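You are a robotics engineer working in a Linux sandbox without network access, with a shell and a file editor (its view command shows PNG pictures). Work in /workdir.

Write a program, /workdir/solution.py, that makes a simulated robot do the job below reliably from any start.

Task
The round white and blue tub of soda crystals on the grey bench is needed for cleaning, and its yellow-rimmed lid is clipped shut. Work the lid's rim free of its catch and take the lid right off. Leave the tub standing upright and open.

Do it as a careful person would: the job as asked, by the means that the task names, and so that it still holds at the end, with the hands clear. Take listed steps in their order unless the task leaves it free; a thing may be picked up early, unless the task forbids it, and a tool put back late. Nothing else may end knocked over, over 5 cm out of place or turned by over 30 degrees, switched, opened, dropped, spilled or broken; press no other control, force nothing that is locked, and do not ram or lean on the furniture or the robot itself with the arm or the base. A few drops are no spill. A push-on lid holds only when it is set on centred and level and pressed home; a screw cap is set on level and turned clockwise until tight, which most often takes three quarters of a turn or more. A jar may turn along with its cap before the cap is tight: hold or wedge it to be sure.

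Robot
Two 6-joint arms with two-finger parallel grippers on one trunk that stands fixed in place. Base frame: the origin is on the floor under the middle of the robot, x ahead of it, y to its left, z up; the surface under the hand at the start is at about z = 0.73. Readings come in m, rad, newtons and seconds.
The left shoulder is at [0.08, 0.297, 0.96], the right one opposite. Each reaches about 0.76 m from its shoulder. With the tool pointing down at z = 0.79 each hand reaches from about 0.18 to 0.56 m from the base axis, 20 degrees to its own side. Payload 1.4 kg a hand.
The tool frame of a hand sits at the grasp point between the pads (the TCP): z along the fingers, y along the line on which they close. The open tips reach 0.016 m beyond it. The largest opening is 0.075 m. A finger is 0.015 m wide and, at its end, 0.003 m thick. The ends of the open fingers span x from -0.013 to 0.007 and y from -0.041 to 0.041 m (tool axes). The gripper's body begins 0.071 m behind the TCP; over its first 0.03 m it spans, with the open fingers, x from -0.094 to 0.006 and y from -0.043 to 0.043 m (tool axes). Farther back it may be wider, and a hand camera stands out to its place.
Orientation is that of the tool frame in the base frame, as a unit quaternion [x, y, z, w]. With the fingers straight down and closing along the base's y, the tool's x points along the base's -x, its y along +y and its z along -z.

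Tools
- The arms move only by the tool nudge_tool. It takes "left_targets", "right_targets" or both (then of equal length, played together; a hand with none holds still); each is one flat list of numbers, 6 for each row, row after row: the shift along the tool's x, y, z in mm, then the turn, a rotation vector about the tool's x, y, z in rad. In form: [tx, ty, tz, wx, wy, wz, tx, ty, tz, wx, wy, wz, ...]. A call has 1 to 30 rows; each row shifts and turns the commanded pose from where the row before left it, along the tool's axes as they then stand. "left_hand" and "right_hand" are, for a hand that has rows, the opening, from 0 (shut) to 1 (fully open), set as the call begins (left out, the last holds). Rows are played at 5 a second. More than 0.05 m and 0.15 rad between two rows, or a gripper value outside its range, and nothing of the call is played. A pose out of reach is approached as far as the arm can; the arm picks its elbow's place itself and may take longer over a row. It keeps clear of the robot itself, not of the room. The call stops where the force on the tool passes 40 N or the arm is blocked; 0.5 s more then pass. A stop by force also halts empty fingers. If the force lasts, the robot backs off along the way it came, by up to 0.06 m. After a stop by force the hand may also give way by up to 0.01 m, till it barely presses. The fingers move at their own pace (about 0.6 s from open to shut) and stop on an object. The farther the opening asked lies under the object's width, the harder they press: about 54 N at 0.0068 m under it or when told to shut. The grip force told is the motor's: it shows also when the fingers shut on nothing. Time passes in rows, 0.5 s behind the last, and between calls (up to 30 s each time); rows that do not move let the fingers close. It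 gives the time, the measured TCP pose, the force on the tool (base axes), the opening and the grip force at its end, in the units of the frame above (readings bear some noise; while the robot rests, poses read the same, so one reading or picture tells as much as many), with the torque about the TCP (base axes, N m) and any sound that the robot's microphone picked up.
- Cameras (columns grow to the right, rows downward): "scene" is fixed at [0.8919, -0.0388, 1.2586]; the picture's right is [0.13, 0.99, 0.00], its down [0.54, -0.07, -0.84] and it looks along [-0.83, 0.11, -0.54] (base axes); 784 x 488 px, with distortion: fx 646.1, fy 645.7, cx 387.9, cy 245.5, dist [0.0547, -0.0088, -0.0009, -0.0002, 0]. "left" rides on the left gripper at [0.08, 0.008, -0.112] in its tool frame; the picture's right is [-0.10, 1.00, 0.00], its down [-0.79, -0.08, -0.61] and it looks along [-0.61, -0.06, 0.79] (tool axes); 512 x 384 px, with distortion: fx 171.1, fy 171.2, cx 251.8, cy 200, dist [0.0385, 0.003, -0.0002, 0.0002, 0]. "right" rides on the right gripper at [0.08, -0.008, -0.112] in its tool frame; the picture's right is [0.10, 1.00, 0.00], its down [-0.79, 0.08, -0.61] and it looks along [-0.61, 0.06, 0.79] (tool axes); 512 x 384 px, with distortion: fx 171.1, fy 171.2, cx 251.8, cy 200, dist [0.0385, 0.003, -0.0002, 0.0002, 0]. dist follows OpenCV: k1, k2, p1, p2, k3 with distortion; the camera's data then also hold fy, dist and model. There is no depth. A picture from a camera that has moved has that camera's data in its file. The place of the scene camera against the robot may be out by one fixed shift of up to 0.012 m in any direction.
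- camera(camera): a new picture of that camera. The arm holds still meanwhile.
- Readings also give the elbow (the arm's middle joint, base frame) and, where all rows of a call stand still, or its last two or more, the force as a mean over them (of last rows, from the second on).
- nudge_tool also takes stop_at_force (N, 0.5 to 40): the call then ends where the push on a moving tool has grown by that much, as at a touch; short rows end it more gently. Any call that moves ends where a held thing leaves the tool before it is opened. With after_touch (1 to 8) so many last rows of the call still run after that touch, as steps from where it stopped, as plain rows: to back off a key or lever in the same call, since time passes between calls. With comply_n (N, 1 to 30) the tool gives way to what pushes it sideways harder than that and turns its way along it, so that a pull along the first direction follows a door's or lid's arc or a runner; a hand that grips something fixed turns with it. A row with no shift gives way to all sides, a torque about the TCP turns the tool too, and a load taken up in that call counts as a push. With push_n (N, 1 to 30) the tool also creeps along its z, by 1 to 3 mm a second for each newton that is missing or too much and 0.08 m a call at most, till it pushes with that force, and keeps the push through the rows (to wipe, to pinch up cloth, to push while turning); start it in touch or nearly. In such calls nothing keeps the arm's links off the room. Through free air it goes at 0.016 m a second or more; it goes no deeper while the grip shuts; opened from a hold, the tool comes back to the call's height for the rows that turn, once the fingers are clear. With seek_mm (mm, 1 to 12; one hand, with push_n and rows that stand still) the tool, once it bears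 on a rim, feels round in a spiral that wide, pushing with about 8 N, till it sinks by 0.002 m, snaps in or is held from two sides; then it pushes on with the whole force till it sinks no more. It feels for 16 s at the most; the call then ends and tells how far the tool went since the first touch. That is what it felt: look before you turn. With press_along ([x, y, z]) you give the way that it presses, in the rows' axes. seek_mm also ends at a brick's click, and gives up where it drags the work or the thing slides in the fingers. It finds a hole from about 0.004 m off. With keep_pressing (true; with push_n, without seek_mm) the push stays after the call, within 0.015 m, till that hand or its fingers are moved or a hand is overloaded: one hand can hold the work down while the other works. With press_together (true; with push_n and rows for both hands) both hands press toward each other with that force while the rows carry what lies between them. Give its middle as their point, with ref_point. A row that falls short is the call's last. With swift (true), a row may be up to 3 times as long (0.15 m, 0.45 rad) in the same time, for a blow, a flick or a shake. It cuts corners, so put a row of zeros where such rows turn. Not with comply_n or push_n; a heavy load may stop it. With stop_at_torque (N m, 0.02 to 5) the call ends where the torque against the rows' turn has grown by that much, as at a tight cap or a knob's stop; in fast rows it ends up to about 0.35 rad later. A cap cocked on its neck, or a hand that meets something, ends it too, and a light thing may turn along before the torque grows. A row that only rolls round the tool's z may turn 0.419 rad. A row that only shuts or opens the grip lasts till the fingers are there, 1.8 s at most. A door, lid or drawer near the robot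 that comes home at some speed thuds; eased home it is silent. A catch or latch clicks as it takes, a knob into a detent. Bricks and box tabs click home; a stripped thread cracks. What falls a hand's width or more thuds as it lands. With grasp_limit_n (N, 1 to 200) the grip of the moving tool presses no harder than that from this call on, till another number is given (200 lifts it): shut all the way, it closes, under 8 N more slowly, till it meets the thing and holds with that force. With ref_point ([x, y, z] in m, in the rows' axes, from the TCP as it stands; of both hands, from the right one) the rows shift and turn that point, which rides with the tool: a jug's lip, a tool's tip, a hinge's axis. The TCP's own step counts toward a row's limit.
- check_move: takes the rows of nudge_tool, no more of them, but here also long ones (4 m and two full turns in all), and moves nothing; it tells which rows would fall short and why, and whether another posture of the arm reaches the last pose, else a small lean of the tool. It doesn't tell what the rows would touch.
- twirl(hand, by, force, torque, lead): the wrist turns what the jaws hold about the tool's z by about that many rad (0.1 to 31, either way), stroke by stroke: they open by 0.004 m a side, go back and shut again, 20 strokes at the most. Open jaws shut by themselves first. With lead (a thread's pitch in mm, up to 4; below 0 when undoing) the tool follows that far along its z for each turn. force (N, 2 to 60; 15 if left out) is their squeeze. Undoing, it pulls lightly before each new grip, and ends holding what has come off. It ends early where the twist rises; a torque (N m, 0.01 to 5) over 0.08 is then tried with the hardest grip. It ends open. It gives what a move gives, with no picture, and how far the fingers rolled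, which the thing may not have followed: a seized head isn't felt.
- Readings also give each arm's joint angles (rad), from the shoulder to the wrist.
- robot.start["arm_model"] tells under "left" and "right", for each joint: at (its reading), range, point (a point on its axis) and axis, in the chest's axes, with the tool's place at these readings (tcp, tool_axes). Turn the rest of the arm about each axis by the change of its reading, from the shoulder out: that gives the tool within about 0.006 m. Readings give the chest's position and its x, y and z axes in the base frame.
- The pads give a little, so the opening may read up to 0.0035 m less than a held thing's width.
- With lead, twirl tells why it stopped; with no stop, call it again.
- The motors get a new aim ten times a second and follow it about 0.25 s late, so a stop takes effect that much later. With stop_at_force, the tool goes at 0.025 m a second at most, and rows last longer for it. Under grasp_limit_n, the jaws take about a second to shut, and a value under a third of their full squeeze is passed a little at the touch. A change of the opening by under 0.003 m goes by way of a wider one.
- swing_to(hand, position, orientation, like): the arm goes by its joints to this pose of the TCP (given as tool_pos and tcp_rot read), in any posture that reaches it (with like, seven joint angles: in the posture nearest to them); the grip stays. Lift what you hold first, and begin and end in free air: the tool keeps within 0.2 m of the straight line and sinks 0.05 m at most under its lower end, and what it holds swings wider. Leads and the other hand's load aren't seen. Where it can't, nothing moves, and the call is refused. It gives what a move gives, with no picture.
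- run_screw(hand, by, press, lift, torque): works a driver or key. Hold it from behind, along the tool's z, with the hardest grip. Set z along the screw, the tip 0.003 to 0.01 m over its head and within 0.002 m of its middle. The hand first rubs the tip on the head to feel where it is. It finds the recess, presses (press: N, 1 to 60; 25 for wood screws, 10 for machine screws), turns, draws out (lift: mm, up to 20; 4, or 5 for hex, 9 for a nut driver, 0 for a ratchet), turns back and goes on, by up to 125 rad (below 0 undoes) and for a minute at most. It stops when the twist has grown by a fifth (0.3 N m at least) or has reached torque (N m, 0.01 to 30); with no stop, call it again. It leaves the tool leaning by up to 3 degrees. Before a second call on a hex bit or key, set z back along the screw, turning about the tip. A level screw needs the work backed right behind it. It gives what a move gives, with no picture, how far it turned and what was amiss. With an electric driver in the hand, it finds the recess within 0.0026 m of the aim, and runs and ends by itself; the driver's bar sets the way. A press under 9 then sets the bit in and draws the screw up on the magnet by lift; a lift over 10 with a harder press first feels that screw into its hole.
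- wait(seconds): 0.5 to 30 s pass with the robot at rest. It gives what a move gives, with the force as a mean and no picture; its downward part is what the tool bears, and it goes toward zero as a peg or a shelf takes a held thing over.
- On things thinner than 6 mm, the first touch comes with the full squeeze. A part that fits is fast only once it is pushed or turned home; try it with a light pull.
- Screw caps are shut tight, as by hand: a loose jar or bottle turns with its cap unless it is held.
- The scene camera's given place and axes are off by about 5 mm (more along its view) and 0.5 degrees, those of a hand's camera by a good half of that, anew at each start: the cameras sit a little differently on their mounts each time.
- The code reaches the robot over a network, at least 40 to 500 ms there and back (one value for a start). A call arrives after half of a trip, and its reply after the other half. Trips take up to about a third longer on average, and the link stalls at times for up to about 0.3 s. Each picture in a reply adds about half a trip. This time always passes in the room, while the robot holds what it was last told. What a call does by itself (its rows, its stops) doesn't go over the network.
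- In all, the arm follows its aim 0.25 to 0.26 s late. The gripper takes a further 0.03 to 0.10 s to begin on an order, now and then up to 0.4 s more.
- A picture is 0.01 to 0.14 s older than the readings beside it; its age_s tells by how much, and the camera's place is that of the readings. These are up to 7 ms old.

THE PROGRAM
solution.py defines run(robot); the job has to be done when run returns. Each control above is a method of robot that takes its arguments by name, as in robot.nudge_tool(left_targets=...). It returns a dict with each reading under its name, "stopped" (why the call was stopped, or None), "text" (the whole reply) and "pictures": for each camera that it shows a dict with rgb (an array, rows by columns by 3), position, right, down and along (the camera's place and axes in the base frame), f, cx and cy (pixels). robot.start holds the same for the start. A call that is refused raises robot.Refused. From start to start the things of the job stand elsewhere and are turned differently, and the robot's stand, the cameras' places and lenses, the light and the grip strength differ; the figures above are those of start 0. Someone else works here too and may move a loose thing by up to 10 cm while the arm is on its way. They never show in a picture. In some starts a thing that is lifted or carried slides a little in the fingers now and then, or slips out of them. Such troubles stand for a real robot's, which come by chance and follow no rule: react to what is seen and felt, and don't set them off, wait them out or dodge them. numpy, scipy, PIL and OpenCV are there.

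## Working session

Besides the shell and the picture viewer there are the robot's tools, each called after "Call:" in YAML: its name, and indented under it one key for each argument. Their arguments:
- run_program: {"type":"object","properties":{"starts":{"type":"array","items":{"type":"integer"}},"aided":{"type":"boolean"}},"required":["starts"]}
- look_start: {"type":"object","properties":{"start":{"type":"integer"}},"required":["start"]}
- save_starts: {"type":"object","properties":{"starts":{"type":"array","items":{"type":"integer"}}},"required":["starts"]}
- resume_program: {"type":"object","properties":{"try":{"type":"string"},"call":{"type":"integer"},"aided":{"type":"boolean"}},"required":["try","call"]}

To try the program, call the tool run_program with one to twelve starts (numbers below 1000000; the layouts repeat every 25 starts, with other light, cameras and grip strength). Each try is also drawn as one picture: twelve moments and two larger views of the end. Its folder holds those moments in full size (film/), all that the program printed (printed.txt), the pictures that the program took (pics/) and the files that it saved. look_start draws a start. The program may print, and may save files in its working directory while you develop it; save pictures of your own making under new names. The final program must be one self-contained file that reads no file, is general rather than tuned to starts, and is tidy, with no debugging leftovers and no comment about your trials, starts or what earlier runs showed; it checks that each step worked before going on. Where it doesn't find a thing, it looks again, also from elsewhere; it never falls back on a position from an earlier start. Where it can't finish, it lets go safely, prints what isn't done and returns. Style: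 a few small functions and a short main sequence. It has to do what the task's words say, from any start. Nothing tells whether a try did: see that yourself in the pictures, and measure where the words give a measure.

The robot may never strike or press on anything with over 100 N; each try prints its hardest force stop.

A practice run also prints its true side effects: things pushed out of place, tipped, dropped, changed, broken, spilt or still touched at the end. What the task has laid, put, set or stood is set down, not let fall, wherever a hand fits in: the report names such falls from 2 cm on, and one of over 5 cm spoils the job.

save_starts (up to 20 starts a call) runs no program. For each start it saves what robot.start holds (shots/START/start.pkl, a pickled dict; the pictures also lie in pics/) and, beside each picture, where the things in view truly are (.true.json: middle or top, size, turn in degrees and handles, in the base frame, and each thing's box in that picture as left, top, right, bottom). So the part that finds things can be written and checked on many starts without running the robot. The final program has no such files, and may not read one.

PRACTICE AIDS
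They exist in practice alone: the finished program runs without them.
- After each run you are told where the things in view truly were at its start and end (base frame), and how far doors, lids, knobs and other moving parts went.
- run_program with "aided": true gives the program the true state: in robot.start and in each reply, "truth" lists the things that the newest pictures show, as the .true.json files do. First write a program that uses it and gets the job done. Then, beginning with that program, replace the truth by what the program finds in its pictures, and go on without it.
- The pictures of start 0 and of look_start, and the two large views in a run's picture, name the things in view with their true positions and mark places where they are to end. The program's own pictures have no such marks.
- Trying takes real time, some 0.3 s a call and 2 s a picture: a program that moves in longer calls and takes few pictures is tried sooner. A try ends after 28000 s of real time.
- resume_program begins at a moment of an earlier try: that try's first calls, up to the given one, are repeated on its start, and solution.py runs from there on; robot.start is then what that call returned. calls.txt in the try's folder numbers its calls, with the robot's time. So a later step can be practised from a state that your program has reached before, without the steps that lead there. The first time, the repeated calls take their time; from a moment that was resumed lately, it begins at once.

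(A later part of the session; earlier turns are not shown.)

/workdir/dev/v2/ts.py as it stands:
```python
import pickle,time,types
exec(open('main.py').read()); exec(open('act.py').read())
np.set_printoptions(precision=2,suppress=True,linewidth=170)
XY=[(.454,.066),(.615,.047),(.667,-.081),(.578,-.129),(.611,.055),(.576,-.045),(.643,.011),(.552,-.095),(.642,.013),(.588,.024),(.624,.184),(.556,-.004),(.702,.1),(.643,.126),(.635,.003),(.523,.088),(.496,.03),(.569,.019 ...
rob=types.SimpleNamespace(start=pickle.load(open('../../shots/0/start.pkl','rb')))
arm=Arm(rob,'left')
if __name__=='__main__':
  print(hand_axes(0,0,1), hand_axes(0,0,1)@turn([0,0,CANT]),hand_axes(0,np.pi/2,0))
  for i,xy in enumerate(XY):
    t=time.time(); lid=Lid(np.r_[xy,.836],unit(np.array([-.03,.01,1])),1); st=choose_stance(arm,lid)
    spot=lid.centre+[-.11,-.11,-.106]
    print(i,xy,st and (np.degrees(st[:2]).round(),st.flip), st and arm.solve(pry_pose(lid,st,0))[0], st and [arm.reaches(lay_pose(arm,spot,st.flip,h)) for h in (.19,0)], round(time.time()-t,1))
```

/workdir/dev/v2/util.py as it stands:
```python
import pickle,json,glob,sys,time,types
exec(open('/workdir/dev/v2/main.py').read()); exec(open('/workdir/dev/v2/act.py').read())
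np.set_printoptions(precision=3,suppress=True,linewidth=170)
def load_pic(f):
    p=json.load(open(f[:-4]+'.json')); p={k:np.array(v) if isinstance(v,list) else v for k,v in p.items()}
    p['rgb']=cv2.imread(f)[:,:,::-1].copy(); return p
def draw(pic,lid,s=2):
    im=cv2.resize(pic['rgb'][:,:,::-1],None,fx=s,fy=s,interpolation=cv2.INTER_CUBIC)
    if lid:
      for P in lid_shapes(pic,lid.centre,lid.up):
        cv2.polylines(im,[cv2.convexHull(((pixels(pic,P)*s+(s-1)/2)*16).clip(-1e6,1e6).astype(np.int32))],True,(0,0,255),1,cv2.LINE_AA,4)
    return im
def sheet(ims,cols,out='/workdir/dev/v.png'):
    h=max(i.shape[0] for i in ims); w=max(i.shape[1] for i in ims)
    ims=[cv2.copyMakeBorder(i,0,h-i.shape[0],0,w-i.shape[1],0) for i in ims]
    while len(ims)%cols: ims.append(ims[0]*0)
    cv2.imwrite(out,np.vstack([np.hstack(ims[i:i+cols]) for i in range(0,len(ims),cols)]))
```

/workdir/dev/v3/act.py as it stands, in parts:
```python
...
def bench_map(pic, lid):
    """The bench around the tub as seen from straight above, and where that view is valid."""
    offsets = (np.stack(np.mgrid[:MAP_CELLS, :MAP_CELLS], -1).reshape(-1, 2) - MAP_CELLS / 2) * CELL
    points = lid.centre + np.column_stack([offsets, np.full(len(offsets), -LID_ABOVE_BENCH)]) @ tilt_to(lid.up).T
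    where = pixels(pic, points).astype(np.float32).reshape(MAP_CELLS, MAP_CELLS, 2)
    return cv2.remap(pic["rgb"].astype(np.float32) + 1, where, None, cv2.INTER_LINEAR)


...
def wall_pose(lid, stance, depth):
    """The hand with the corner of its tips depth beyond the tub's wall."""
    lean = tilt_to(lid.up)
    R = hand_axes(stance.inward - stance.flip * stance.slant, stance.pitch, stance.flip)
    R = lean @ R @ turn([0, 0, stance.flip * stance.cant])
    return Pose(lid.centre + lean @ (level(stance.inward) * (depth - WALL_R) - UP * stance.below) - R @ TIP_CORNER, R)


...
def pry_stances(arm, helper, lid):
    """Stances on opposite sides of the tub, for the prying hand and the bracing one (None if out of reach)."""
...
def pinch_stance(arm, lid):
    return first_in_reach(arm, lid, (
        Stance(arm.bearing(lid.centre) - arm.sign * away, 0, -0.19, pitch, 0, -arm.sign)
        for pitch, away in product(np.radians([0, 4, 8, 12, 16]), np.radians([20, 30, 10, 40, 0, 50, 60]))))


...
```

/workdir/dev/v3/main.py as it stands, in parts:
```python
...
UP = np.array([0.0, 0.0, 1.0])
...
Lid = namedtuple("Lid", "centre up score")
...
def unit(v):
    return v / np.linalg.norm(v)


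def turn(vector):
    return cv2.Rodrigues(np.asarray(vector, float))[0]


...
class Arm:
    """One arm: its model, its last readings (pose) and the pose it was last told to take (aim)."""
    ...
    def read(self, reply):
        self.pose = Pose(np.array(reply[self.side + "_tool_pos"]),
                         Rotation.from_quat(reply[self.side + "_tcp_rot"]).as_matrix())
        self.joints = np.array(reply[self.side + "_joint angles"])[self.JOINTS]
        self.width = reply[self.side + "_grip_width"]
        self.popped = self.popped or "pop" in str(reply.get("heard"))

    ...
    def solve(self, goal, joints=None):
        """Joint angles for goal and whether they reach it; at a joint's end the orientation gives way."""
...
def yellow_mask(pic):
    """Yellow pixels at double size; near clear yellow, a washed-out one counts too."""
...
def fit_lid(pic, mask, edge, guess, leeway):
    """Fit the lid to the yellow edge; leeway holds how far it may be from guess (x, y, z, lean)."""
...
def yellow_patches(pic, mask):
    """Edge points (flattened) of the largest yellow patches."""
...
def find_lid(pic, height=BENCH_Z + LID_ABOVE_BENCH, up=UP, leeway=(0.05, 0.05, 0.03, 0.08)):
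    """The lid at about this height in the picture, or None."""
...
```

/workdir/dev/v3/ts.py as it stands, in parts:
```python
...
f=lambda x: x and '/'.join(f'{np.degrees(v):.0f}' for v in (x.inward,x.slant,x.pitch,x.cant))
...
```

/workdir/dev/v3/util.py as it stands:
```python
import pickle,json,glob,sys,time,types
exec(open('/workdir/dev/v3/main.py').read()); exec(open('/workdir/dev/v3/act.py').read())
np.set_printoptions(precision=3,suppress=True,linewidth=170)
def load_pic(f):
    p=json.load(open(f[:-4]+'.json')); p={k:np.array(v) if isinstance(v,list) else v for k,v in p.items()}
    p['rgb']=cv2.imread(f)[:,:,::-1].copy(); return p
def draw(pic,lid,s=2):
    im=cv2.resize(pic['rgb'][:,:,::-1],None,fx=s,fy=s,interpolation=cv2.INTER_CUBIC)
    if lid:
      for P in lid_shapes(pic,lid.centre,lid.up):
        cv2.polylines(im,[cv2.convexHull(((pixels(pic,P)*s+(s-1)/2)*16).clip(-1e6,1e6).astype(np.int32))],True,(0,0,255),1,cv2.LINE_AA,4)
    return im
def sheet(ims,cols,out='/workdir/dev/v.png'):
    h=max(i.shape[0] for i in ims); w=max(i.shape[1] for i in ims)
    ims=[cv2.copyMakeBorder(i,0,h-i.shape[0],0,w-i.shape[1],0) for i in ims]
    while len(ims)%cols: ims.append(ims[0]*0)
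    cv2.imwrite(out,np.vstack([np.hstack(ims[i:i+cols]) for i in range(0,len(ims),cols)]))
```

View /workdir/dev/v.png

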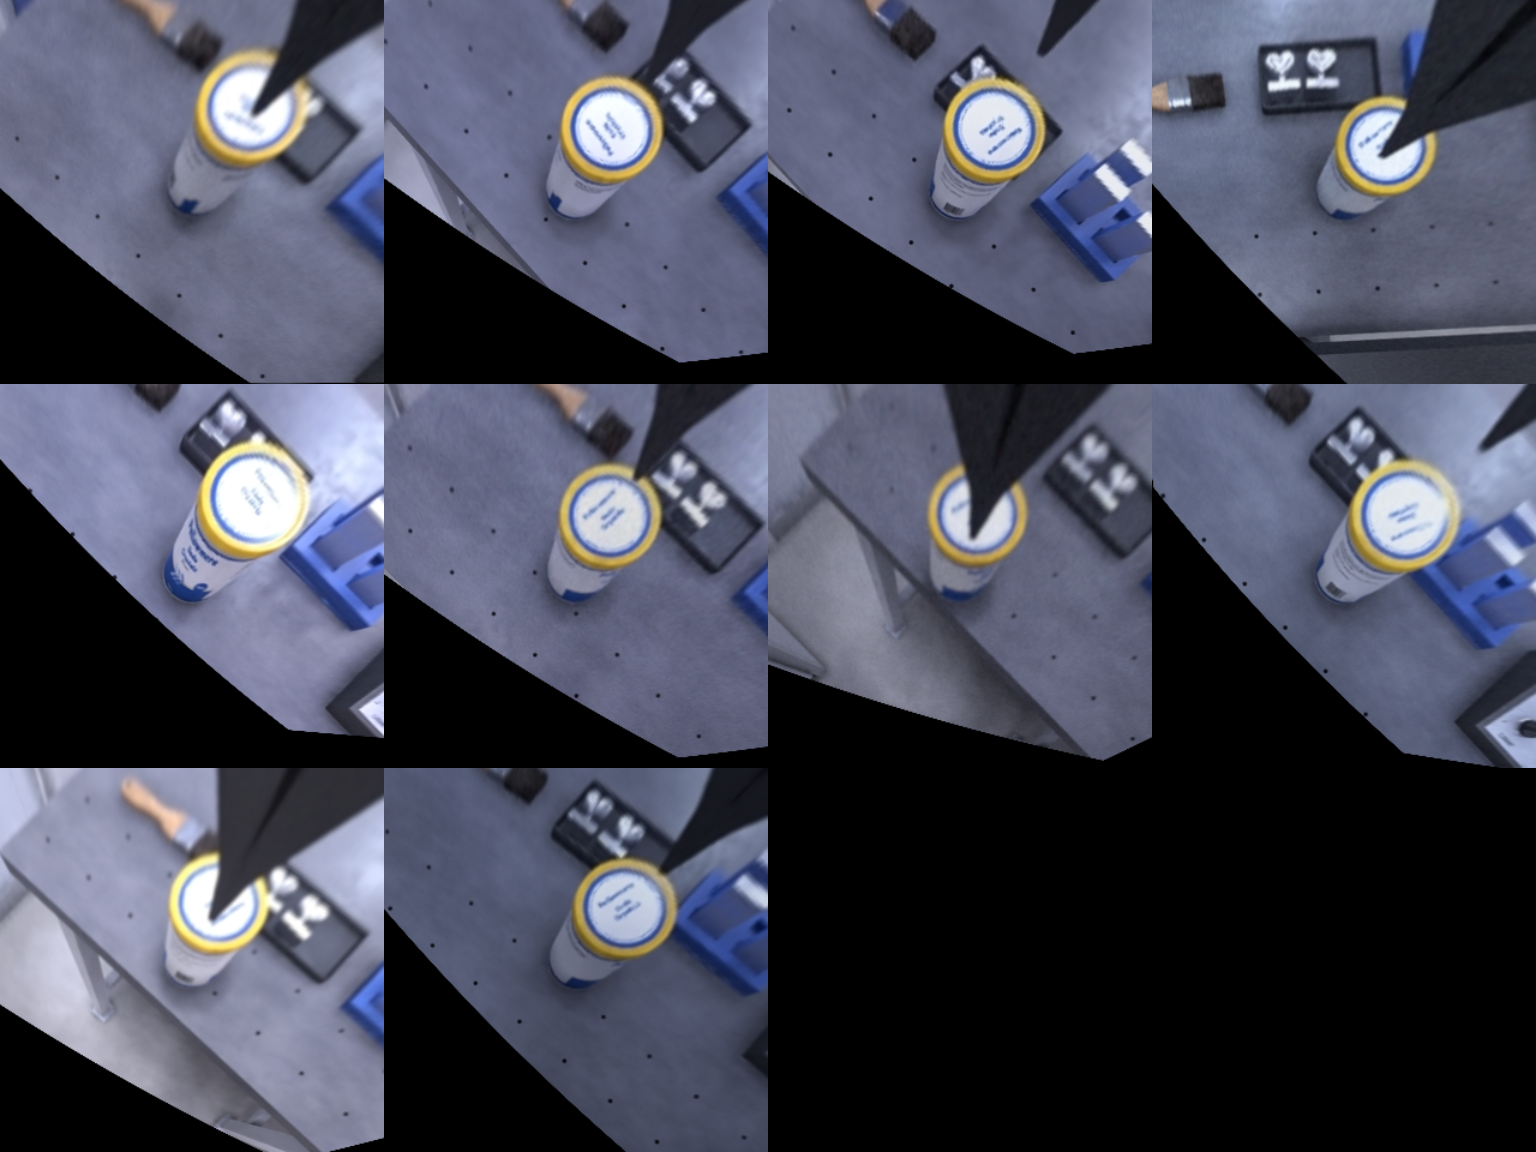

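```bash
cd /workdir && cat > dev/v3/to2.py <<'EOF'
exec(open('/workdir/dev/v3/util.py').read())
ims=[]
for s in range(20):
    st=pickle.load(open(f'/workdir/shots/{s}/start.pkl','rb')); p=st['pictures']['scene']; l=find_lid(p); print(s,np.array(p['position']), np.array(p['along']), p['f'], l and l.centre)
    m=bench_map(p,l._replace(up=UP))[::-1,::-1,::-1].clip(0,255).astype(np.uint8)
    ims.append(m)
sheet(ims,5)
EOF
python3 dev/v3/to2.py
```

```text
0 [ 0.892 -0.039  1.259] [-0.834  0.11  -0.541] 646.1 [0.47  0.056 0.841]
1 [ 0.194 -0.448  1.341] [ 0.397  0.713 -0.578] 646.1 [0.61  0.048 0.837]
2 [1.049 0.009 1.312] [-0.795 -0.097 -0.599] 646.1 [ 0.66  -0.082  0.837]
3 [ 0.143 -0.519  1.365] [ 0.432  0.672 -0.601] 646.1 [ 0.609 -0.122  0.793]
4 [0.642 0.385 1.513] [-0.265 -0.438 -0.859] 646.1 [0.614 0.045 0.84 ]
5 [ 0.967 -0.071  1.292] [-0.81   0.062 -0.583] 646.1 [ 0.58 -0.04  0.84]
6 [ 0.883 -0.397  1.263] [-0.615  0.572 -0.542] 646.1 [0.649 0.002 0.844]
7 [ 0.548 -0.633  1.252] [-0.167  0.848 -0.503] 646.1 [ 0.554 -0.103  0.837]
8 [ 1.022 -0.035  1.301] [-0.801  0.038 -0.598] 646.1 [0.649 0.009 0.842]
9 [0.848 0.241 1.383] [-0.596 -0.326 -0.734] 646.1 [0.592 0.023 0.839]
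10 [0.727 0.426 1.487] [-0.294 -0.411 -0.863] 646.1 [0.623 0.19  0.849]
11 [ 0.928 -0.076  1.374] [-0.743 -0.017 -0.669] 646.1 [ 0.574 -0.009  0.839]
12 [ 0.935 -0.129  1.428] [-0.562  0.272 -0.781] 646.1 [0.703 0.111 0.837]
13 [0.988 0.135 1.371] [-0.719 -0.073 -0.691] 646.1 [0.652 0.117 0.833]
14 [0.815 0.318 1.395] [-0.493 -0.443 -0.749] 646.1 [0.641 0.009 0.844]
15 [0.904 0.15  1.309] [-0.789 -0.1   -0.607] 646.1 [0.532 0.088 0.844]
16 [ 0.941 -0.109  1.373] [-0.751  0.228 -0.619] 646.1 [0.502 0.022 0.839]
17 [ 0.057 -0.356  1.503] [ 0.483  0.543 -0.687] 646.1 [0.564 0.004 0.841]
18 [0.707 0.252 1.469] [-0.345 -0.409 -0.844] 646.1 [ 0.582 -0.021  0.845]
19 [0.913 0.073 1.347] [-0.753  0.027 -0.657] 646.1 [0.548 0.12  0.837]
```

View /workdir/dev/v.png

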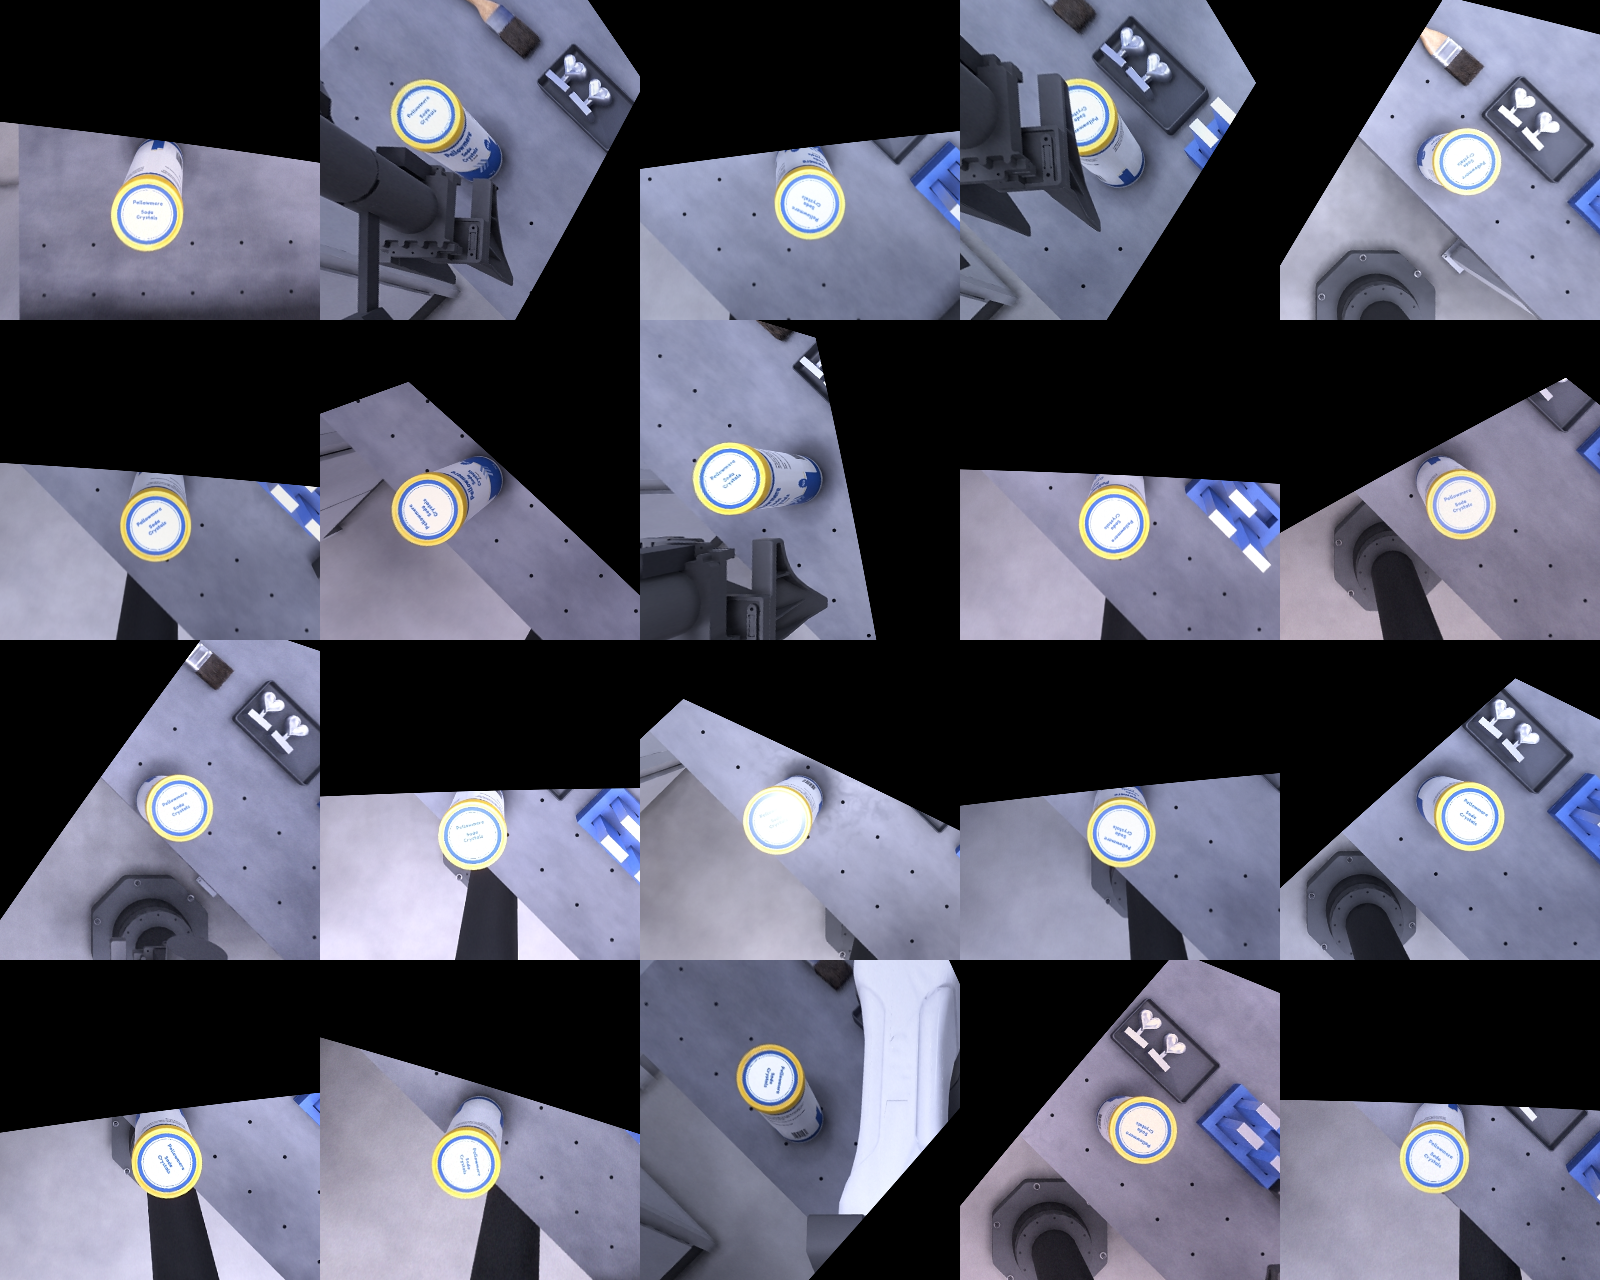

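```bash
cd /workdir && cut -c1-200 runs/026_start12/log.txt | sed -n 1,50p; ls runs/026_start12/pics | head -40; cat dev/v3/ts.py; python3 dev/v3/ts.py
```

```text
1 t=3.0 r 11 rows [ 319.3 -369.9 1021. ] F [1.6, 0.2, 0.8] w 0.075 q [-0.26  0.    1.64  1.32  1.58 -0.  ]
2 camera scene tub [0.702, 0.1, 0.784] y-65 t0 lid [0.702, 0.1, 0.836] y-65 t0
  find_lid -> Lid([702.6 112.2 835.8] [ 0.017 -0.002] 0.63)
  locate -> Lid([702.6 112.2 835.8] [ 0.017 -0.002] 0.63)
  pry_stances -> (St(in -85 sl 35 p 0 c 11 -1) St(in 95 sl 70 p 30 c 0 1))
3 t=8.5 r 19 rows [700.4  -1.4 907.5] F [-13.5, -5.8, 1.2] w 0.0 q [0.36 1.1  0.91 0.1  1.5  1.54]
4 camera right tub [0.702, 0.1, 0.784] y-65 t0 lid [0.702, 0.1, 0.836] y-65 t0
  camera_error -> [1.7 0.4 1.3]
  find_lid -> Lid([709.3 100.8 813.3] [-0.04   0.012] 0.85)
5 t=11.5 r 6 rows [706.2   4.  801.3] F [7.0, 1.9, -0.9] w 0.0 q [ 0.37  1.32  0.93 -0.19  1.53  1.52]
6 camera right tub [0.702, 0.1, 0.784] y-65 t0 lid [0.702, 0.1, 0.836] y-65 t0
  close_in -> None
RESULT 8 False
7 t=14.3 r 5 rows [709.4 -32.  799.1] F [3.7, 1.8, -3.2] w 0.0 q [ 0.3   1.28  1.02 -0.24  1.47  1.49]
8 t=16.2 r 4 rows [708.9 -29.4 919.5] F [11.2, 2.8, -1.8] w 0.0 q [0.31 1.05 0.98 0.04 1.47 1.49]
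9 t=17.8 l 4 rows [338.2 237.4 949.7] F [3.0, -0.3, 0.0] w 0.075 q [0.2  0.22 1.7  1.22 1.58 0.2 ]
10 t=18.8 l 1 rows [337.2 236.4 949.6] F [6.5, -1.5, 1.3] w 0.075 q [0.2  0.21 1.71 1.22 1.58 0.2 ]
11 camera left tub [0.702, 0.1, 0.784] y-65 t0 lid [0.702, 0.1, 0.836] y-65 t0
  find_lid -> None
  pry_stances -> (St(in -85 sl 35 p 0 c 11 -1) St(in 95 sl 70 p 30 c 0 1))
12 t=20.6 r 2 rows [701.1  -1.8 914.4] F [-5.6, -2.4, 1.3] w 0.0 q [0.36 1.09 0.92 0.1  1.5  1.53]
13 camera right tub [0.702, 0.1, 0.784] y-65 t0 lid [0.702, 0.1, 0.836] y-65 t0
  find_lid -> Lid([704.4  99.4 818.4] [0.01  0.022] 0.88)
14 t=23.4 r 6 rows [700.7   2.4 809.1] F [-0.3, -0.8, 1.9] w 0.0 q [ 0.37  1.28  0.94 -0.11  1.52  1.53]
15 camera right tub [0.702, 0.1, 0.784] y-65 t0 lid [0.702, 0.1, 0.836] y-65 t0
  geo gap 38.3 below 19.6 slant 51 lead -0.20 pitch 29.6 score 0.80
16 t=26.2 r 6 rows [709.   33.3 808.2] F [-8.7, -4.0, 2.4] w 0.0 q [0.41 1.42 0.66 0.05 1.57 1.53]
17 camera right tub [0.702, 0.1, 0.784] y-65 t0 lid [0.702, 0.1, 0.836] y-65 t0
  geo gap 8.4 below 24.1 slant 57 lead -0.13 pitch 29.6 score 0.69
  close_in -> Lid([709.3 107.9 820.7] [0.015 0.051] 0.69)
18 t=29.2 r 6 rows [701.9  38.9 805.2] F [2.9, 1.3, -2.2] w 0.0 q [0.43 1.4  0.69 0.06 1.59 1.53]
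19 t=33.4 l 17 rows [686.6 233.7 899. ] F [-9.8, -2.4, 3.3] w 0.0 q [-0.16  1.3   1.09 -0.79  0.54  1.76]
20 camera left tub [0.702, 0.1, 0.784] y-65 t0 lid [0.702, 0.1, 0.836] y-65 t0
  camera_error -> [-1.7  0.1 -1.3]
  find_lid -> Lid([707.6  95.5 839.6] [-0.037 -0.018] 0.60)
21 t=36.0 l 5 rows [695.1 195.1 826.8] F [-7.8, 0.1, 4.6] w 0.0 q [-0.09  1.56  0.87 -0.87  0.61  1.74]
22 camera left tub [0.702, 0.1, 0.784] y-65 t0 lid [0.702, 0.1, 0.836] y-65 t0
  geo gap 26.6 below 15.1 slant -40 lead 0.06 pitch 2.9 score 0.97
23 t=38.4 l 4 rows [689.9 175.1 827.8] F [1.5, 0.8, 0.4] w 0.0 q [-0.05  1.58  0.88 -0.98  0.64  1.84]
24 camera left tub [0.702, 0.1, 0.784] y-65 t0 lid [0.702, 0.1, 0.836] y-65 t0
  geo gap 5.8 below 14.3 slant -36 lead 0.11 pitch 0.9 score 0.85
  close_in -> Lid([697.8  99.6 847.5] [-0.053  0.049] 0.85)
25 t=40.7 l 3 rows [688.6 171.  829.3] F [3.1, 1.8, -1.3] w 0.0 q [-0.04  1.58  0.9  -1.02  0.66  1.85]
26 t=43.5 l 10 rows [687.8 168.1 829.1] F [-2.2, 3.8, 1.6] w 0.0 q [-0.04  1.58  0.89 -1.01  0.65  1.85] RF [-1.3, -5.4, 0.1]
27 camera left tub [0.702, 0.1, 0.784] y-65 t0 lid [0.702, 0.1, 0.836] y-65 t0
  geo gap 2.2 below 13.5 slant -35 lead 0.10 pitch 0.9 score 0.83
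28 t=45.8 l 3 rows [688.1 168.3 831.4] F [-4.6, 3.5, 2.2] w 0.022 q [-0.04  1.58  0.89 -1.02  0.65  1.85] heard: pop
29 camera left tub [0.702, 0.099, 0.784] y-67 t0 lid [0.702, 0.099, 0.84] y-67 t5
  geo gap 1.4 below 19.0 slant -37 lead 0.21 pitch -4.5 score 0.94
30 t=48.8 l 8 rows [689.9 171.4 831.4] F [0.5, 0.2, -1.0] w 0.022 q [-0.05  1.58  0.88 -1.01  0.65  1.85] RF [-7.8, -2.8, 0.7]
000_left.json
000_left.png
000_right.json
000_right.png
000_scene.json
000_scene.png
002_scene.json
002_scene.png
005_right.json
005_right.png
007_right.json
007_right.png
013_left.json
013_left.png
016_right.json
016_right.png
018_right.json
018_right.png
021_right.json
021_right.png
025_left.json
025_left.png
027_left.json
027_left.png
030_left.json
030_left.png
034_left.json
034_left.png
036_left.json
036_left.png
044_left.json
044_left.png
048_left.json
048_left.png
057_right.json
057_right.png
059_right.json
059_right.png
065_left.json
065_left.png
exec(open('util.py').read())
XY=[(.454,.066),(.615,.047),(.667,-.081),(.578,-.129),(.611,.055),(.576,-.045),(.643,.011),(.552,-.095),(.642,.013),(.588,.024),(.624,.184),(.556,-.004),(.702,.1),(.643,.126),(.635,.003),(.523,.088),(.496,.03),(.569,.019),(.581,-.021),(.555,.12),(.692,.061),(.611,.083),(.404,.008),(.553,.067),(.658,-.146)]
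f=lambda x: x and '/'.join(f'{np.degrees(v):.0f}' for v in (x.inward,x.slant,x.pitch,x.cant))
for s,xy in enumerate(XY):
    S=pickle.load(open(f'../../shots/{s}/start.pkl','rb')); rb=types.SimpleNamespace(start=S); A,B=Arm(rb,'left'),Arm(rb,'right'); lid=Lid(np.r_[xy,.843],UP,1)
    t=time.time(); a,b=pry_stances(A,B,lid); print(s,f(a),f(b),f(pinch_stance(A,lid)),f'{time.time()-t:.1f}s',end=' | ' if s%2==0 else '\n')Traceback (most recent call last):
  File "/workdir/dev/v3/ts.py", line 1, in <module>
    exec(open('util.py').read())
         ~~~~^^^^^^^^^^^
FileNotFoundError: [Errno 2] No such file or directory: 'util.py'
```

```bash
cd /workdir/dev/v3 && python3 ts.py; cat > t1.py <<'EOF'
exec(open('/workdir/dev/v3/util.py').read())
ims=[]
for a,b in (('005','007'),('016','018'),('057','059')):
    p=load_pic(f'/workdir/runs/026_start12/pics/{a}_right.png'); l=find_lid(p); q=load_pic(f'/workdir/runs/026_start12/pics/{b}_right.png')
    mask=yellow_mask(q); f=[fit_lid(q,mask,e,l,(.02,.02,.02,.08)) for e in yellow_patches(q,mask)]
    print(l,f, find_lid(q)); ims+= [draw(p,l,1),draw(q,f[0],1)]
sheet(ims,2)
EOF
python3 t1.py
```

```text
0 -95/25/3/23 85/25/30/0 -61/-11/4/0 0.1s | 1 -85/25/0/15 95/25/30/0 -44/-11/0/0 0.0s
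2 -85/25/0/15 95/40/30/0 -52/-11/0/0 0.0s | 3 -85/25/0/15 95/25/30/0 -60/-11/0/0 0.0s
4 -85/25/0/15 95/25/30/0 -44/-11/0/0 0.0s | 5 -85/25/0/15 95/25/30/0 -54/-11/0/0 0.0s
6 -85/25/0/15 95/40/30/0 -46/-11/0/0 0.0s | 7 -85/25/0/15 95/25/30/0 -59/-11/0/0 0.0s
8 -85/25/0/15 95/40/30/0 -46/-11/0/0 0.0s | 9 -85/25/0/15 95/25/30/0 -48/-11/0/0 0.0s
10 -85/25/0/15 95/55/30/0 -32/-11/0/0 0.0s | 11 -85/25/0/15 95/25/30/0 -52/-11/0/0 0.0s
12 -85/35/0/11 95/70/30/0 -37/-11/0/0 0.0s | 13 -85/25/0/15 95/40/30/0 -37/-11/0/0 0.0s
14 -85/25/0/15 95/40/30/0 -47/-11/0/0 0.0s | 15 -85/25/0/15 95/25/30/0 -65/-11/0/0 0.0s
16 -95/25/0/15 85/25/30/0 -62/-11/0/0 0.0s | 17 -85/25/0/15 95/25/30/0 -49/-11/0/0 0.0s
18 -85/25/0/15 95/25/30/0 -52/-11/0/0 0.0s | 19 -85/25/0/15 95/25/30/0 -50/-11/0/0 0.0s
20 -85/25/0/15 95/55/30/0 -41/-11/0/0 0.0s | 21 -85/25/0/15 95/25/30/0 -42/-11/0/0 0.0s
22 -105/25/3/23 75/25/30/0 -70/-11/4/0 0.1s | 23 -85/25/0/15 95/25/30/0 -55/-11/0/0 0.0s
24 -85/35/0/11 95/40/30/0 -47/-11/0/0 0.0s | Lid(centre=array([0.705, 0.098, 0.818]), up=array([0.   , 0.016, 1.   ]), score=np.float64(0.8633913983639421)) [Lid(centre=array([0.707, 0.106, 0.819]), up=array([0.023, 0.056, 0.998]), score=np.float64(0.8477359968199536)), Lid(centre=array([0.705, 0.098, 0.817]), up=array([-0.   ,  0.015,  1.   ]), score=np.float64(0.4695252173666637))] None
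Lid(centre=array([0.704, 0.097, 0.819]), up=array([0.008, 0.025, 1.   ]), score=np.float64(0.877002002002002)) [Lid(centre=array([0.713, 0.106, 0.817]), up=array([0.004, 0.042, 0.999]), score=np.float64(0.8016982393254052))] Lid(centre=array([0.716, 0.107, 0.816]), up=array([-0.005,  0.04 ,  0.999]), score=np.float64(0.7902225512750346))
Lid(centre=array([0.71 , 0.098, 0.811]), up=array([-0.048,  0.004,  0.999]), score=np.float64(0.9279626189457928)) [Lid(centre=array([0.699, 0.093, 0.816]), up=array([-0.051,  0.005,  0.999]), score=np.float64(0.06406010524849147))] Lid(centre=array([0.754, 0.11 , 0.812]), up=array([-0.026,  0.007,  1.   ]), score=np.float64(0.44576987481062114))
```

View /workdir/dev/v.png

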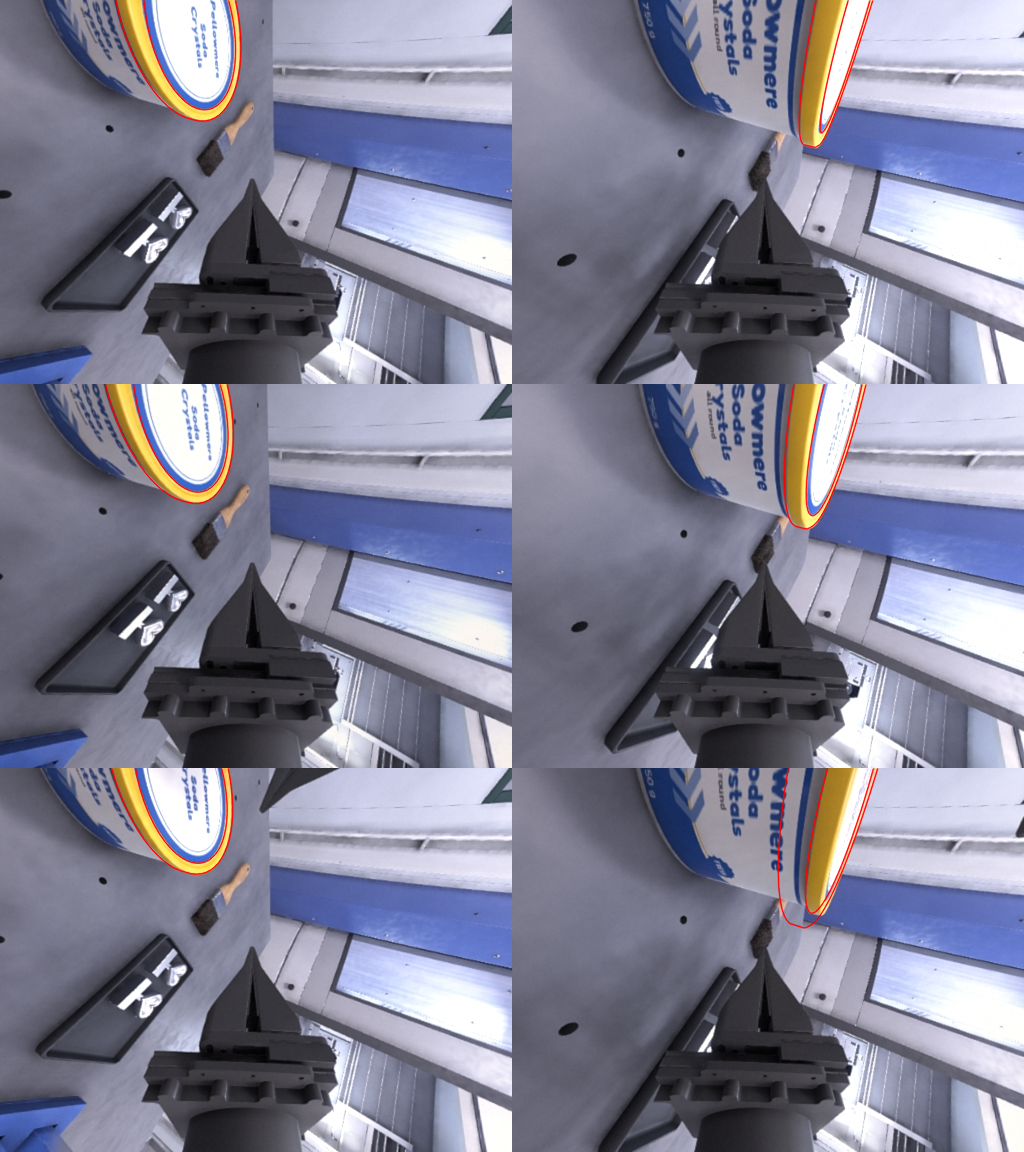

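```bash
cd /workdir && cat runs/*/log.txt | grep -v '^ ' | sed 's/.*q \[[^]]*\]//; s/RF \[[^]]*\]//' | grep -v camera | sed 's/[0-9.-]\+/N/g' | sort | uniq -c | sort -rn | head -30; grep -l "robot's body" runs/*/log.txt; grep -h "robot's body" runs/*/log.txt | head -5; ls runs/020_start0; cat runs/020_start0/printed.txt | tail
```

```text
   1086 
     38  heard: pop
     26  heard: snap
     26  
     13 RESULT N True
      6 RESULT shove False
      6 RESULT rise False
      6 RESULT flick False
      6 RESULT flat True
      6 RESULT corner False
      5 RESULT down False
      5 RESULT N False
      4 RESULT up True
      4 RESULT square False
      4 RESULT lead False
      3 RESULT up False
      3  the left forearm leant on something, up to N N
      3  left hand out of reach, approached as far as the arm can: row N (row N: the arm would meet the robot's body; short by N m and N rad)
      2 RESULT square True
      2 RESULT lead True
      2 NO RECLIP
      1 RESULT flat False
      1 RESULT base False
      1  left hand out of reach, approached as far as the arm can: row N (row N: the arm can't take that pose from this posture; short by N m and N rad)
runs/020_start0/log.txt
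33 t=43.8 l 6 rows [294.7 -13.7 830.9] F [-0.8, 1.0, 4.6] w 0.0083 q [ 0.76  0.41  2.71 -0.99  1.43  1.48] left hand out of reach, approached as far as the arm can: row 5 (row 5: the arm would meet the robot's body; short by 0.005 m and 0.0 rad)
37 t=46.6 l 9 rows [293.5 -12.5 825.4] F [1.5, -1.4, 1.5] w 0.0182 q [ 0.75  0.46  2.72 -1.05  1.43  1.48] left hand out of reach, approached as far as the arm can: row 1 (row 1: the arm would meet the robot's body; short by 0.012 m and 0.0 rad)
39 t=47.7 l 12 rows [293.3 -12.6 825.3] F [0.7, -1.2, 2.6] w 0.0182 q [ 0.76  0.46  2.72 -1.05  1.43  1.48] left hand out of reach, approached as far as the arm can: row 1 (row 1: the arm would meet the robot's body; short by 0.006 m and 0.0 rad)
c002.jpg
c004.jpg
c006.jpg
c009.jpg
c013.jpg
c017.jpg
c019.jpg
c022.jpg
c026.jpg
c028.jpg
c030.jpg
c032.jpg
c034.jpg
c036.jpg
c038.jpg
c040.jpg
c042.jpg
c045.jpg
calls.txt
film
film.png
log.txt
pics
printed.txt
solution.py
```

```bash
cd /workdir && grep -n -B3 "leant" runs/*/log.txt | cut -c1-230; python3 - <<'EOF'
import pickle,numpy as np
np.set_printoptions(precision=3,suppress=True)
S=pickle.load(open('/workdir/shots/0/start.pkl','rb')); m=S['arm_model']['left']
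for k in m: print(k,np.array(m[k]))
EOF
cat shots/3/pics/000_scene.true.json | head -50
```

```text
runs/024_start21/log.txt-313-194 t=232.2 l 13 rows [635.4  26.7 826.9] F [-12.9, 2.5, 8.0] w 0.0 q [ 0.19  1.71  0.74 -1.14  0.65  1.91]
runs/024_start21/log.txt-314-195 camera left tub [0.659, -0.068, 0.784] y-139 t0 lid [0.659, -0.068, 0.836] y-133 t0
runs/024_start21/log.txt-315-  geo gap 33.7 below 10.6 slant -8 lead 0.14 pitch -6.8 score 0.90
runs/024_start21/log.txt:316:196 t=234.2 l 5 rows [642.4   1.5 831.3] F [-10.8, 2.7, 7.6] w 0.0 q [ 0.24  1.83  0.48 -1.02  0.7   1.91] the left forearm leant on something, up to 7 N
runs/024_start21/log.txt-317-197 camera left tub [0.659, -0.068, 0.784] y-139 t0 lid [0.659, -0.068, 0.836] y-133 t0
runs/024_start21/log.txt-318-  geo gap 9.6 below 7.2 slant -8 lead 0.14 pitch -6.7 score 0.89
runs/024_start21/log.txt:319:198 t=235.9 l 3 rows [647.7 -11.9 828.2] F [11.8, -1.5, -5.7] w 0.0 q [ 0.26  1.82  0.48 -0.99  0.76  1.86] the left forearm leant on something, up to 7 N
--
runs/024_start21/log.txt-322-  close_in -> Lid([661.2 -83.4 847.6] [-0.058  0.045] 0.96)
runs/024_start21/log.txt-323-  BEFORE
runs/024_start21/log.txt-324-  geo gap 2.7 below 12.6 slant -14 lead 0.14 pitch -6.3 score 0.96
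runs/024_start21/log.txt:325:200 t=237.3 l 2 rows [648.3 -16.3 825.1] F [-6.8, 3.1, 4.1] w 0.026 q [ 0.27  1.83  0.46 -0.96  0.78  1.85] the left forearm leant on something, up to 5 N
at [0.145 0.384 0.    1.489 1.263 1.578 0.146]
range [[-2.583  3.019]
 [-1.536  2.059]
 [ 0.     0.   ]
 [ 0.035  3.054]
 [-1.536  1.536]
 [ 0.035  3.107]
 [-2.059  2.059]]
point [[ 0.06   0.3   -0.041]
 [ 0.08   0.297  0.   ]
 [ 0.08   0.297  0.   ]
 [ 0.178  0.283  0.245]
 [ 0.427  0.246  0.229]
 [ 0.466  0.24   0.155]
 [ 0.427  0.246  0.12 ]]
axis [[ 0.     0.    -1.   ]
 [ 0.145  0.99   0.   ]
 [ 0.     0.     0.   ]
 [ 0.145  0.99   0.   ]
 [ 0.145  0.99   0.   ]
 [ 0.989 -0.145  0.006]
 [-0.007 -0.006  1.   ]]
slides [False False False False False False False]
tcp [ 0.384  0.247 -0.011]
tool_axes [[-1.    -0.    -0.007]
 [-0.     1.     0.006]
 [ 0.007  0.006 -1.   ]]
{"time_s": 0.0, "things": [{"name": "soda crystals tub", "centre": [0.578, -0.129, 0.784], "size": [0.11, 0.11, 0.107], "yaw": 122.0, "tilt": 0, "foot_top_z": [0.73, 0.837], "box": [477, 348, 568, 419]}, {"name": "light switch", "centre": [0.335, -0.412, 0.782], "handles": [[0.334, -0.412, 0.788]], "moves": "turns", "axis": [0.12, -0.12, -0.98], "pivot": [0.336, -0.414, 0.768], "now": 60.0, "shut_open": [0.0, 60.0]}, {"name": "lid", "centre": [0.578, -0.129, 0.836], "size": [0.118, 0.118, 0.01], "yaw": 122.0, "tilt": 0, "foot_top_z": [0.831, 0.841], "box": [485, 299, 577, 368]}, {"name": "main switch", "centre": [0.385, -0.467, 0.795], "handles": [[0.384, -0.466, 0.801]], "moves": "turns", "axis": [0.12, -0.12, -0.98], "pivot": [0.386, -0.468, 0.781], "now": 90.0, "shut_open": [0.0, 90.0]}, {"name": "vice switch", "centre": [0.285, -0.462, 0.782], "handles": [[0.284, -0.461, 0.788]], "moves": "turns", "axis": [0.12, -0.12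, -0.98], "pivot": [0.287, -0.464, 0.768], "now": 0.0, "shut_open": [0.0, 60.0]}, {"name": "aluminium blank", "centre": [0.514, -0.377, 0.771], "size": [0.052, 0.02, 0.072], "yaw": -135.0, "tilt": 0, "foot_top_z": [0.735, 0.807]}, {"name": "aluminium blank", "centre": [0.575, -0.316, 0.771], "size": [0.052, 0.02, 0.072], "yaw": -135.0, "tilt": 0, "foot_top_z": [0.735, 0.807], "box": [623, 437, 663, 494]}, {"name": "program switch", "centre": [0.232, -0.515, 0.782], "handles": [[0.231, -0.514, 0.788]], "moves": "turns", "axis": [0.12, -0.12, -0.98], "pivot": [0.234, -0.517, 0.768], "now": 0.0, "shut_open": [0.0, 60.0]}, {"name": "blank rack", "centre": [0.562, -0.364, 0.741], "size": [0.182, 0.112, 0.022], "yaw": -135.0, "tilt": 0, "foot_top_z": [0.73, 0.752], "box": [600, 448, 682, 494]}, {"name": "aluminium blank", "centre": [0.61, -0.352, 0.771], "size": [0.052, 0.02, 0.072], "yaw": -135.0, "tilt": 0, "foot_top_z": [0.735, 0.807], "box": [672, 447, 719, 494]}]}
```

```bash
cd /workdir/dev/v3 && cat > t2.py <<'EOF'
exec(open('util.py').read())
XY=[(.454,.066),(.615,.047),(.667,-.081),(.578,-.129),(.611,.055),(.576,-.045),(.643,.011),(.552,-.095),(.642,.013),(.588,.024),(.624,.184),(.556,-.004),(.702,.1),(.643,.126),(.635,.003),(.523,.088),(.496,.03),(.569,.019),(.581,-.021),(.555,.12),(.692,.061),(.611,.083),(.404,.008),(.553,.067),(.658,-.146)]
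def pts(self,joints):
    R, shift, points = np.eye(3), np.zeros(3), []
    for angle, axis, point in zip(joints - self.rest, self.axes, self.points):
        points.append(R @ point + shift); R = R @ turn(unit(axis) * angle); shift = points[-1] - R @ point
    return np.array(points)
for s,xy in enumerate(XY):
    S=pickle.load(open(f'../../shots/{s}/start.pkl','rb')); rb=types.SimpleNamespace(start=S); A,B=Arm(rb,'left'),Arm(rb,'right'); lid=Lid(np.r_[xy,.836],UP,1)
    if s==0:
        for q in ([0.19,1.71,0.74,-1.14,0.65,1.91],[0.24,1.83,0.48,-1.02,0.7,1.91],[0.27,1.83,0.46,-0.96,0.78,1.85],[0.76,0.41,2.71,-0.99,1.43,1.48]): print(pts(A,np.array(q))[2:].ravel())
    a,b=pry_stances(A,B,lid); c=pinch_stance(A,lid)
    o=[]
    for h,st in ((A,a),(B,b),(A,c)):
        q=h.solve(wall_pose(lid,st,0))[0]; o.append(f'{pts(h,q)[3]} e{q[2]:.2f}')
    print(s,*o)
EOF
python3 t2.py
```

```text
[0.336 0.247 0.923 0.535 0.208 0.773 0.595 0.197 0.83  0.62  0.163 0.798]
[0.327 0.234 0.892 0.542 0.182 0.772 0.601 0.167 0.83  0.626 0.133 0.798]
[0.325 0.226 0.892 0.541 0.167 0.776 0.601 0.15  0.832 0.627 0.117 0.8  ]
[0.151 0.214 1.202 0.198 0.169 0.958 0.259 0.111 0.953 0.262 0.101 0.901]
0 [0.367 0.306 0.826] e2.06 [ 0.359 -0.173  0.951] e2.12 [0.346 0.301 0.865] e2.22
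1 [0.488 0.286 0.811] e1.38 [ 0.564 -0.184  0.961] e0.78 [0.441 0.27  0.836] e1.71
2 [0.542 0.174 0.811] e0.73 [ 0.57  -0.294  0.959] e0.88 [0.525 0.167 0.836] e0.99
3 [0.456 0.136 0.811] e1.38 [ 0.547 -0.346  0.975] e1.10 [0.469 0.134 0.836] e1.35
4 [0.484 0.292 0.811] e1.41 [ 0.56  -0.177  0.96 ] e0.82 [0.435 0.276 0.836] e1.75
5 [0.451 0.208 0.811] e1.55 [ 0.532 -0.268  0.968] e1.24 [0.44  0.203 0.836] e1.65
6 [0.516 0.255 0.811] e1.16 [ 0.542 -0.212  0.954] e1.09 [0.477 0.241 0.836] e1.49
7 [0.429 0.166 0.811] e1.60 [ 0.515 -0.314  0.972] e1.37 [0.439 0.165 0.836] e1.60
8 [0.515 0.256 0.811] e1.17 [ 0.541 -0.21   0.954] e1.10 [0.475 0.243 0.836] e1.49
9 [0.461 0.266 0.811] e1.55 [ 0.538 -0.205  0.962] e1.12 [0.426 0.255 0.836] e1.78
10 [0.499 0.403 0.811] e1.22 [ 0.486 -0.043  0.944] e1.02 [0.405 0.36  0.836] e1.88
11 [0.43  0.243 0.811] e1.71 [ 0.508 -0.231  0.964] e1.39 [0.41  0.237 0.836] e1.85
12 [0.545 0.322 0.815] e0.91 [ 0.527 -0.093  0.944] e0.87 [0.501 0.302 0.836] e1.35
13 [0.516 0.354 0.811] e1.15 [ 0.542 -0.109  0.949] e0.76 [0.44  0.323 0.836] e1.72
14 [0.508 0.248 0.811] e1.21 [ 0.535 -0.219  0.954] e1.17 [0.473 0.236 0.836] e1.51
15 [0.396 0.32  0.814] e1.90 [ 0.47  -0.151  0.957] e1.51 [0.43  0.322 0.836] e1.78
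16 [0.411 0.277 0.811] e1.82 [ 0.401 -0.202  0.953] e1.97 [0.432 0.274 0.836] e1.76
17 [0.442 0.263 0.811] e1.65 [ 0.519 -0.21   0.962] e1.28 [0.413 0.253 0.836] e1.85
18 [0.455 0.228 0.811] e1.55 [ 0.535 -0.246  0.966] e1.20 [0.436 0.222 0.836] e1.70
19 [0.428 0.347 0.811] e1.72 [ 0.502 -0.121  0.955] e1.21 [0.402 0.337 0.836] e1.91
20 [0.565 0.298 0.811] e0.62 [ 0.549 -0.152  0.946] e0.87 [0.504 0.275 0.836] e1.32
21 [0.484 0.316 0.811] e1.41 [ 0.559 -0.152  0.959] e0.74 [0.426 0.295 0.836] e1.80
22 [0.36  0.259 0.827] e2.08 [ 0.27  -0.22   0.948] e2.57 [0.337 0.257 0.865] e2.25
23 [0.426 0.303 0.811] e1.75 [ 0.501 -0.168  0.959] e1.34 [0.421 0.299 0.836] e1.82
24 [0.506 0.109 0.815] e0.91 [ 0.567 -0.353  0.964] e0.89 [0.499 0.105 0.836] e1.03
```

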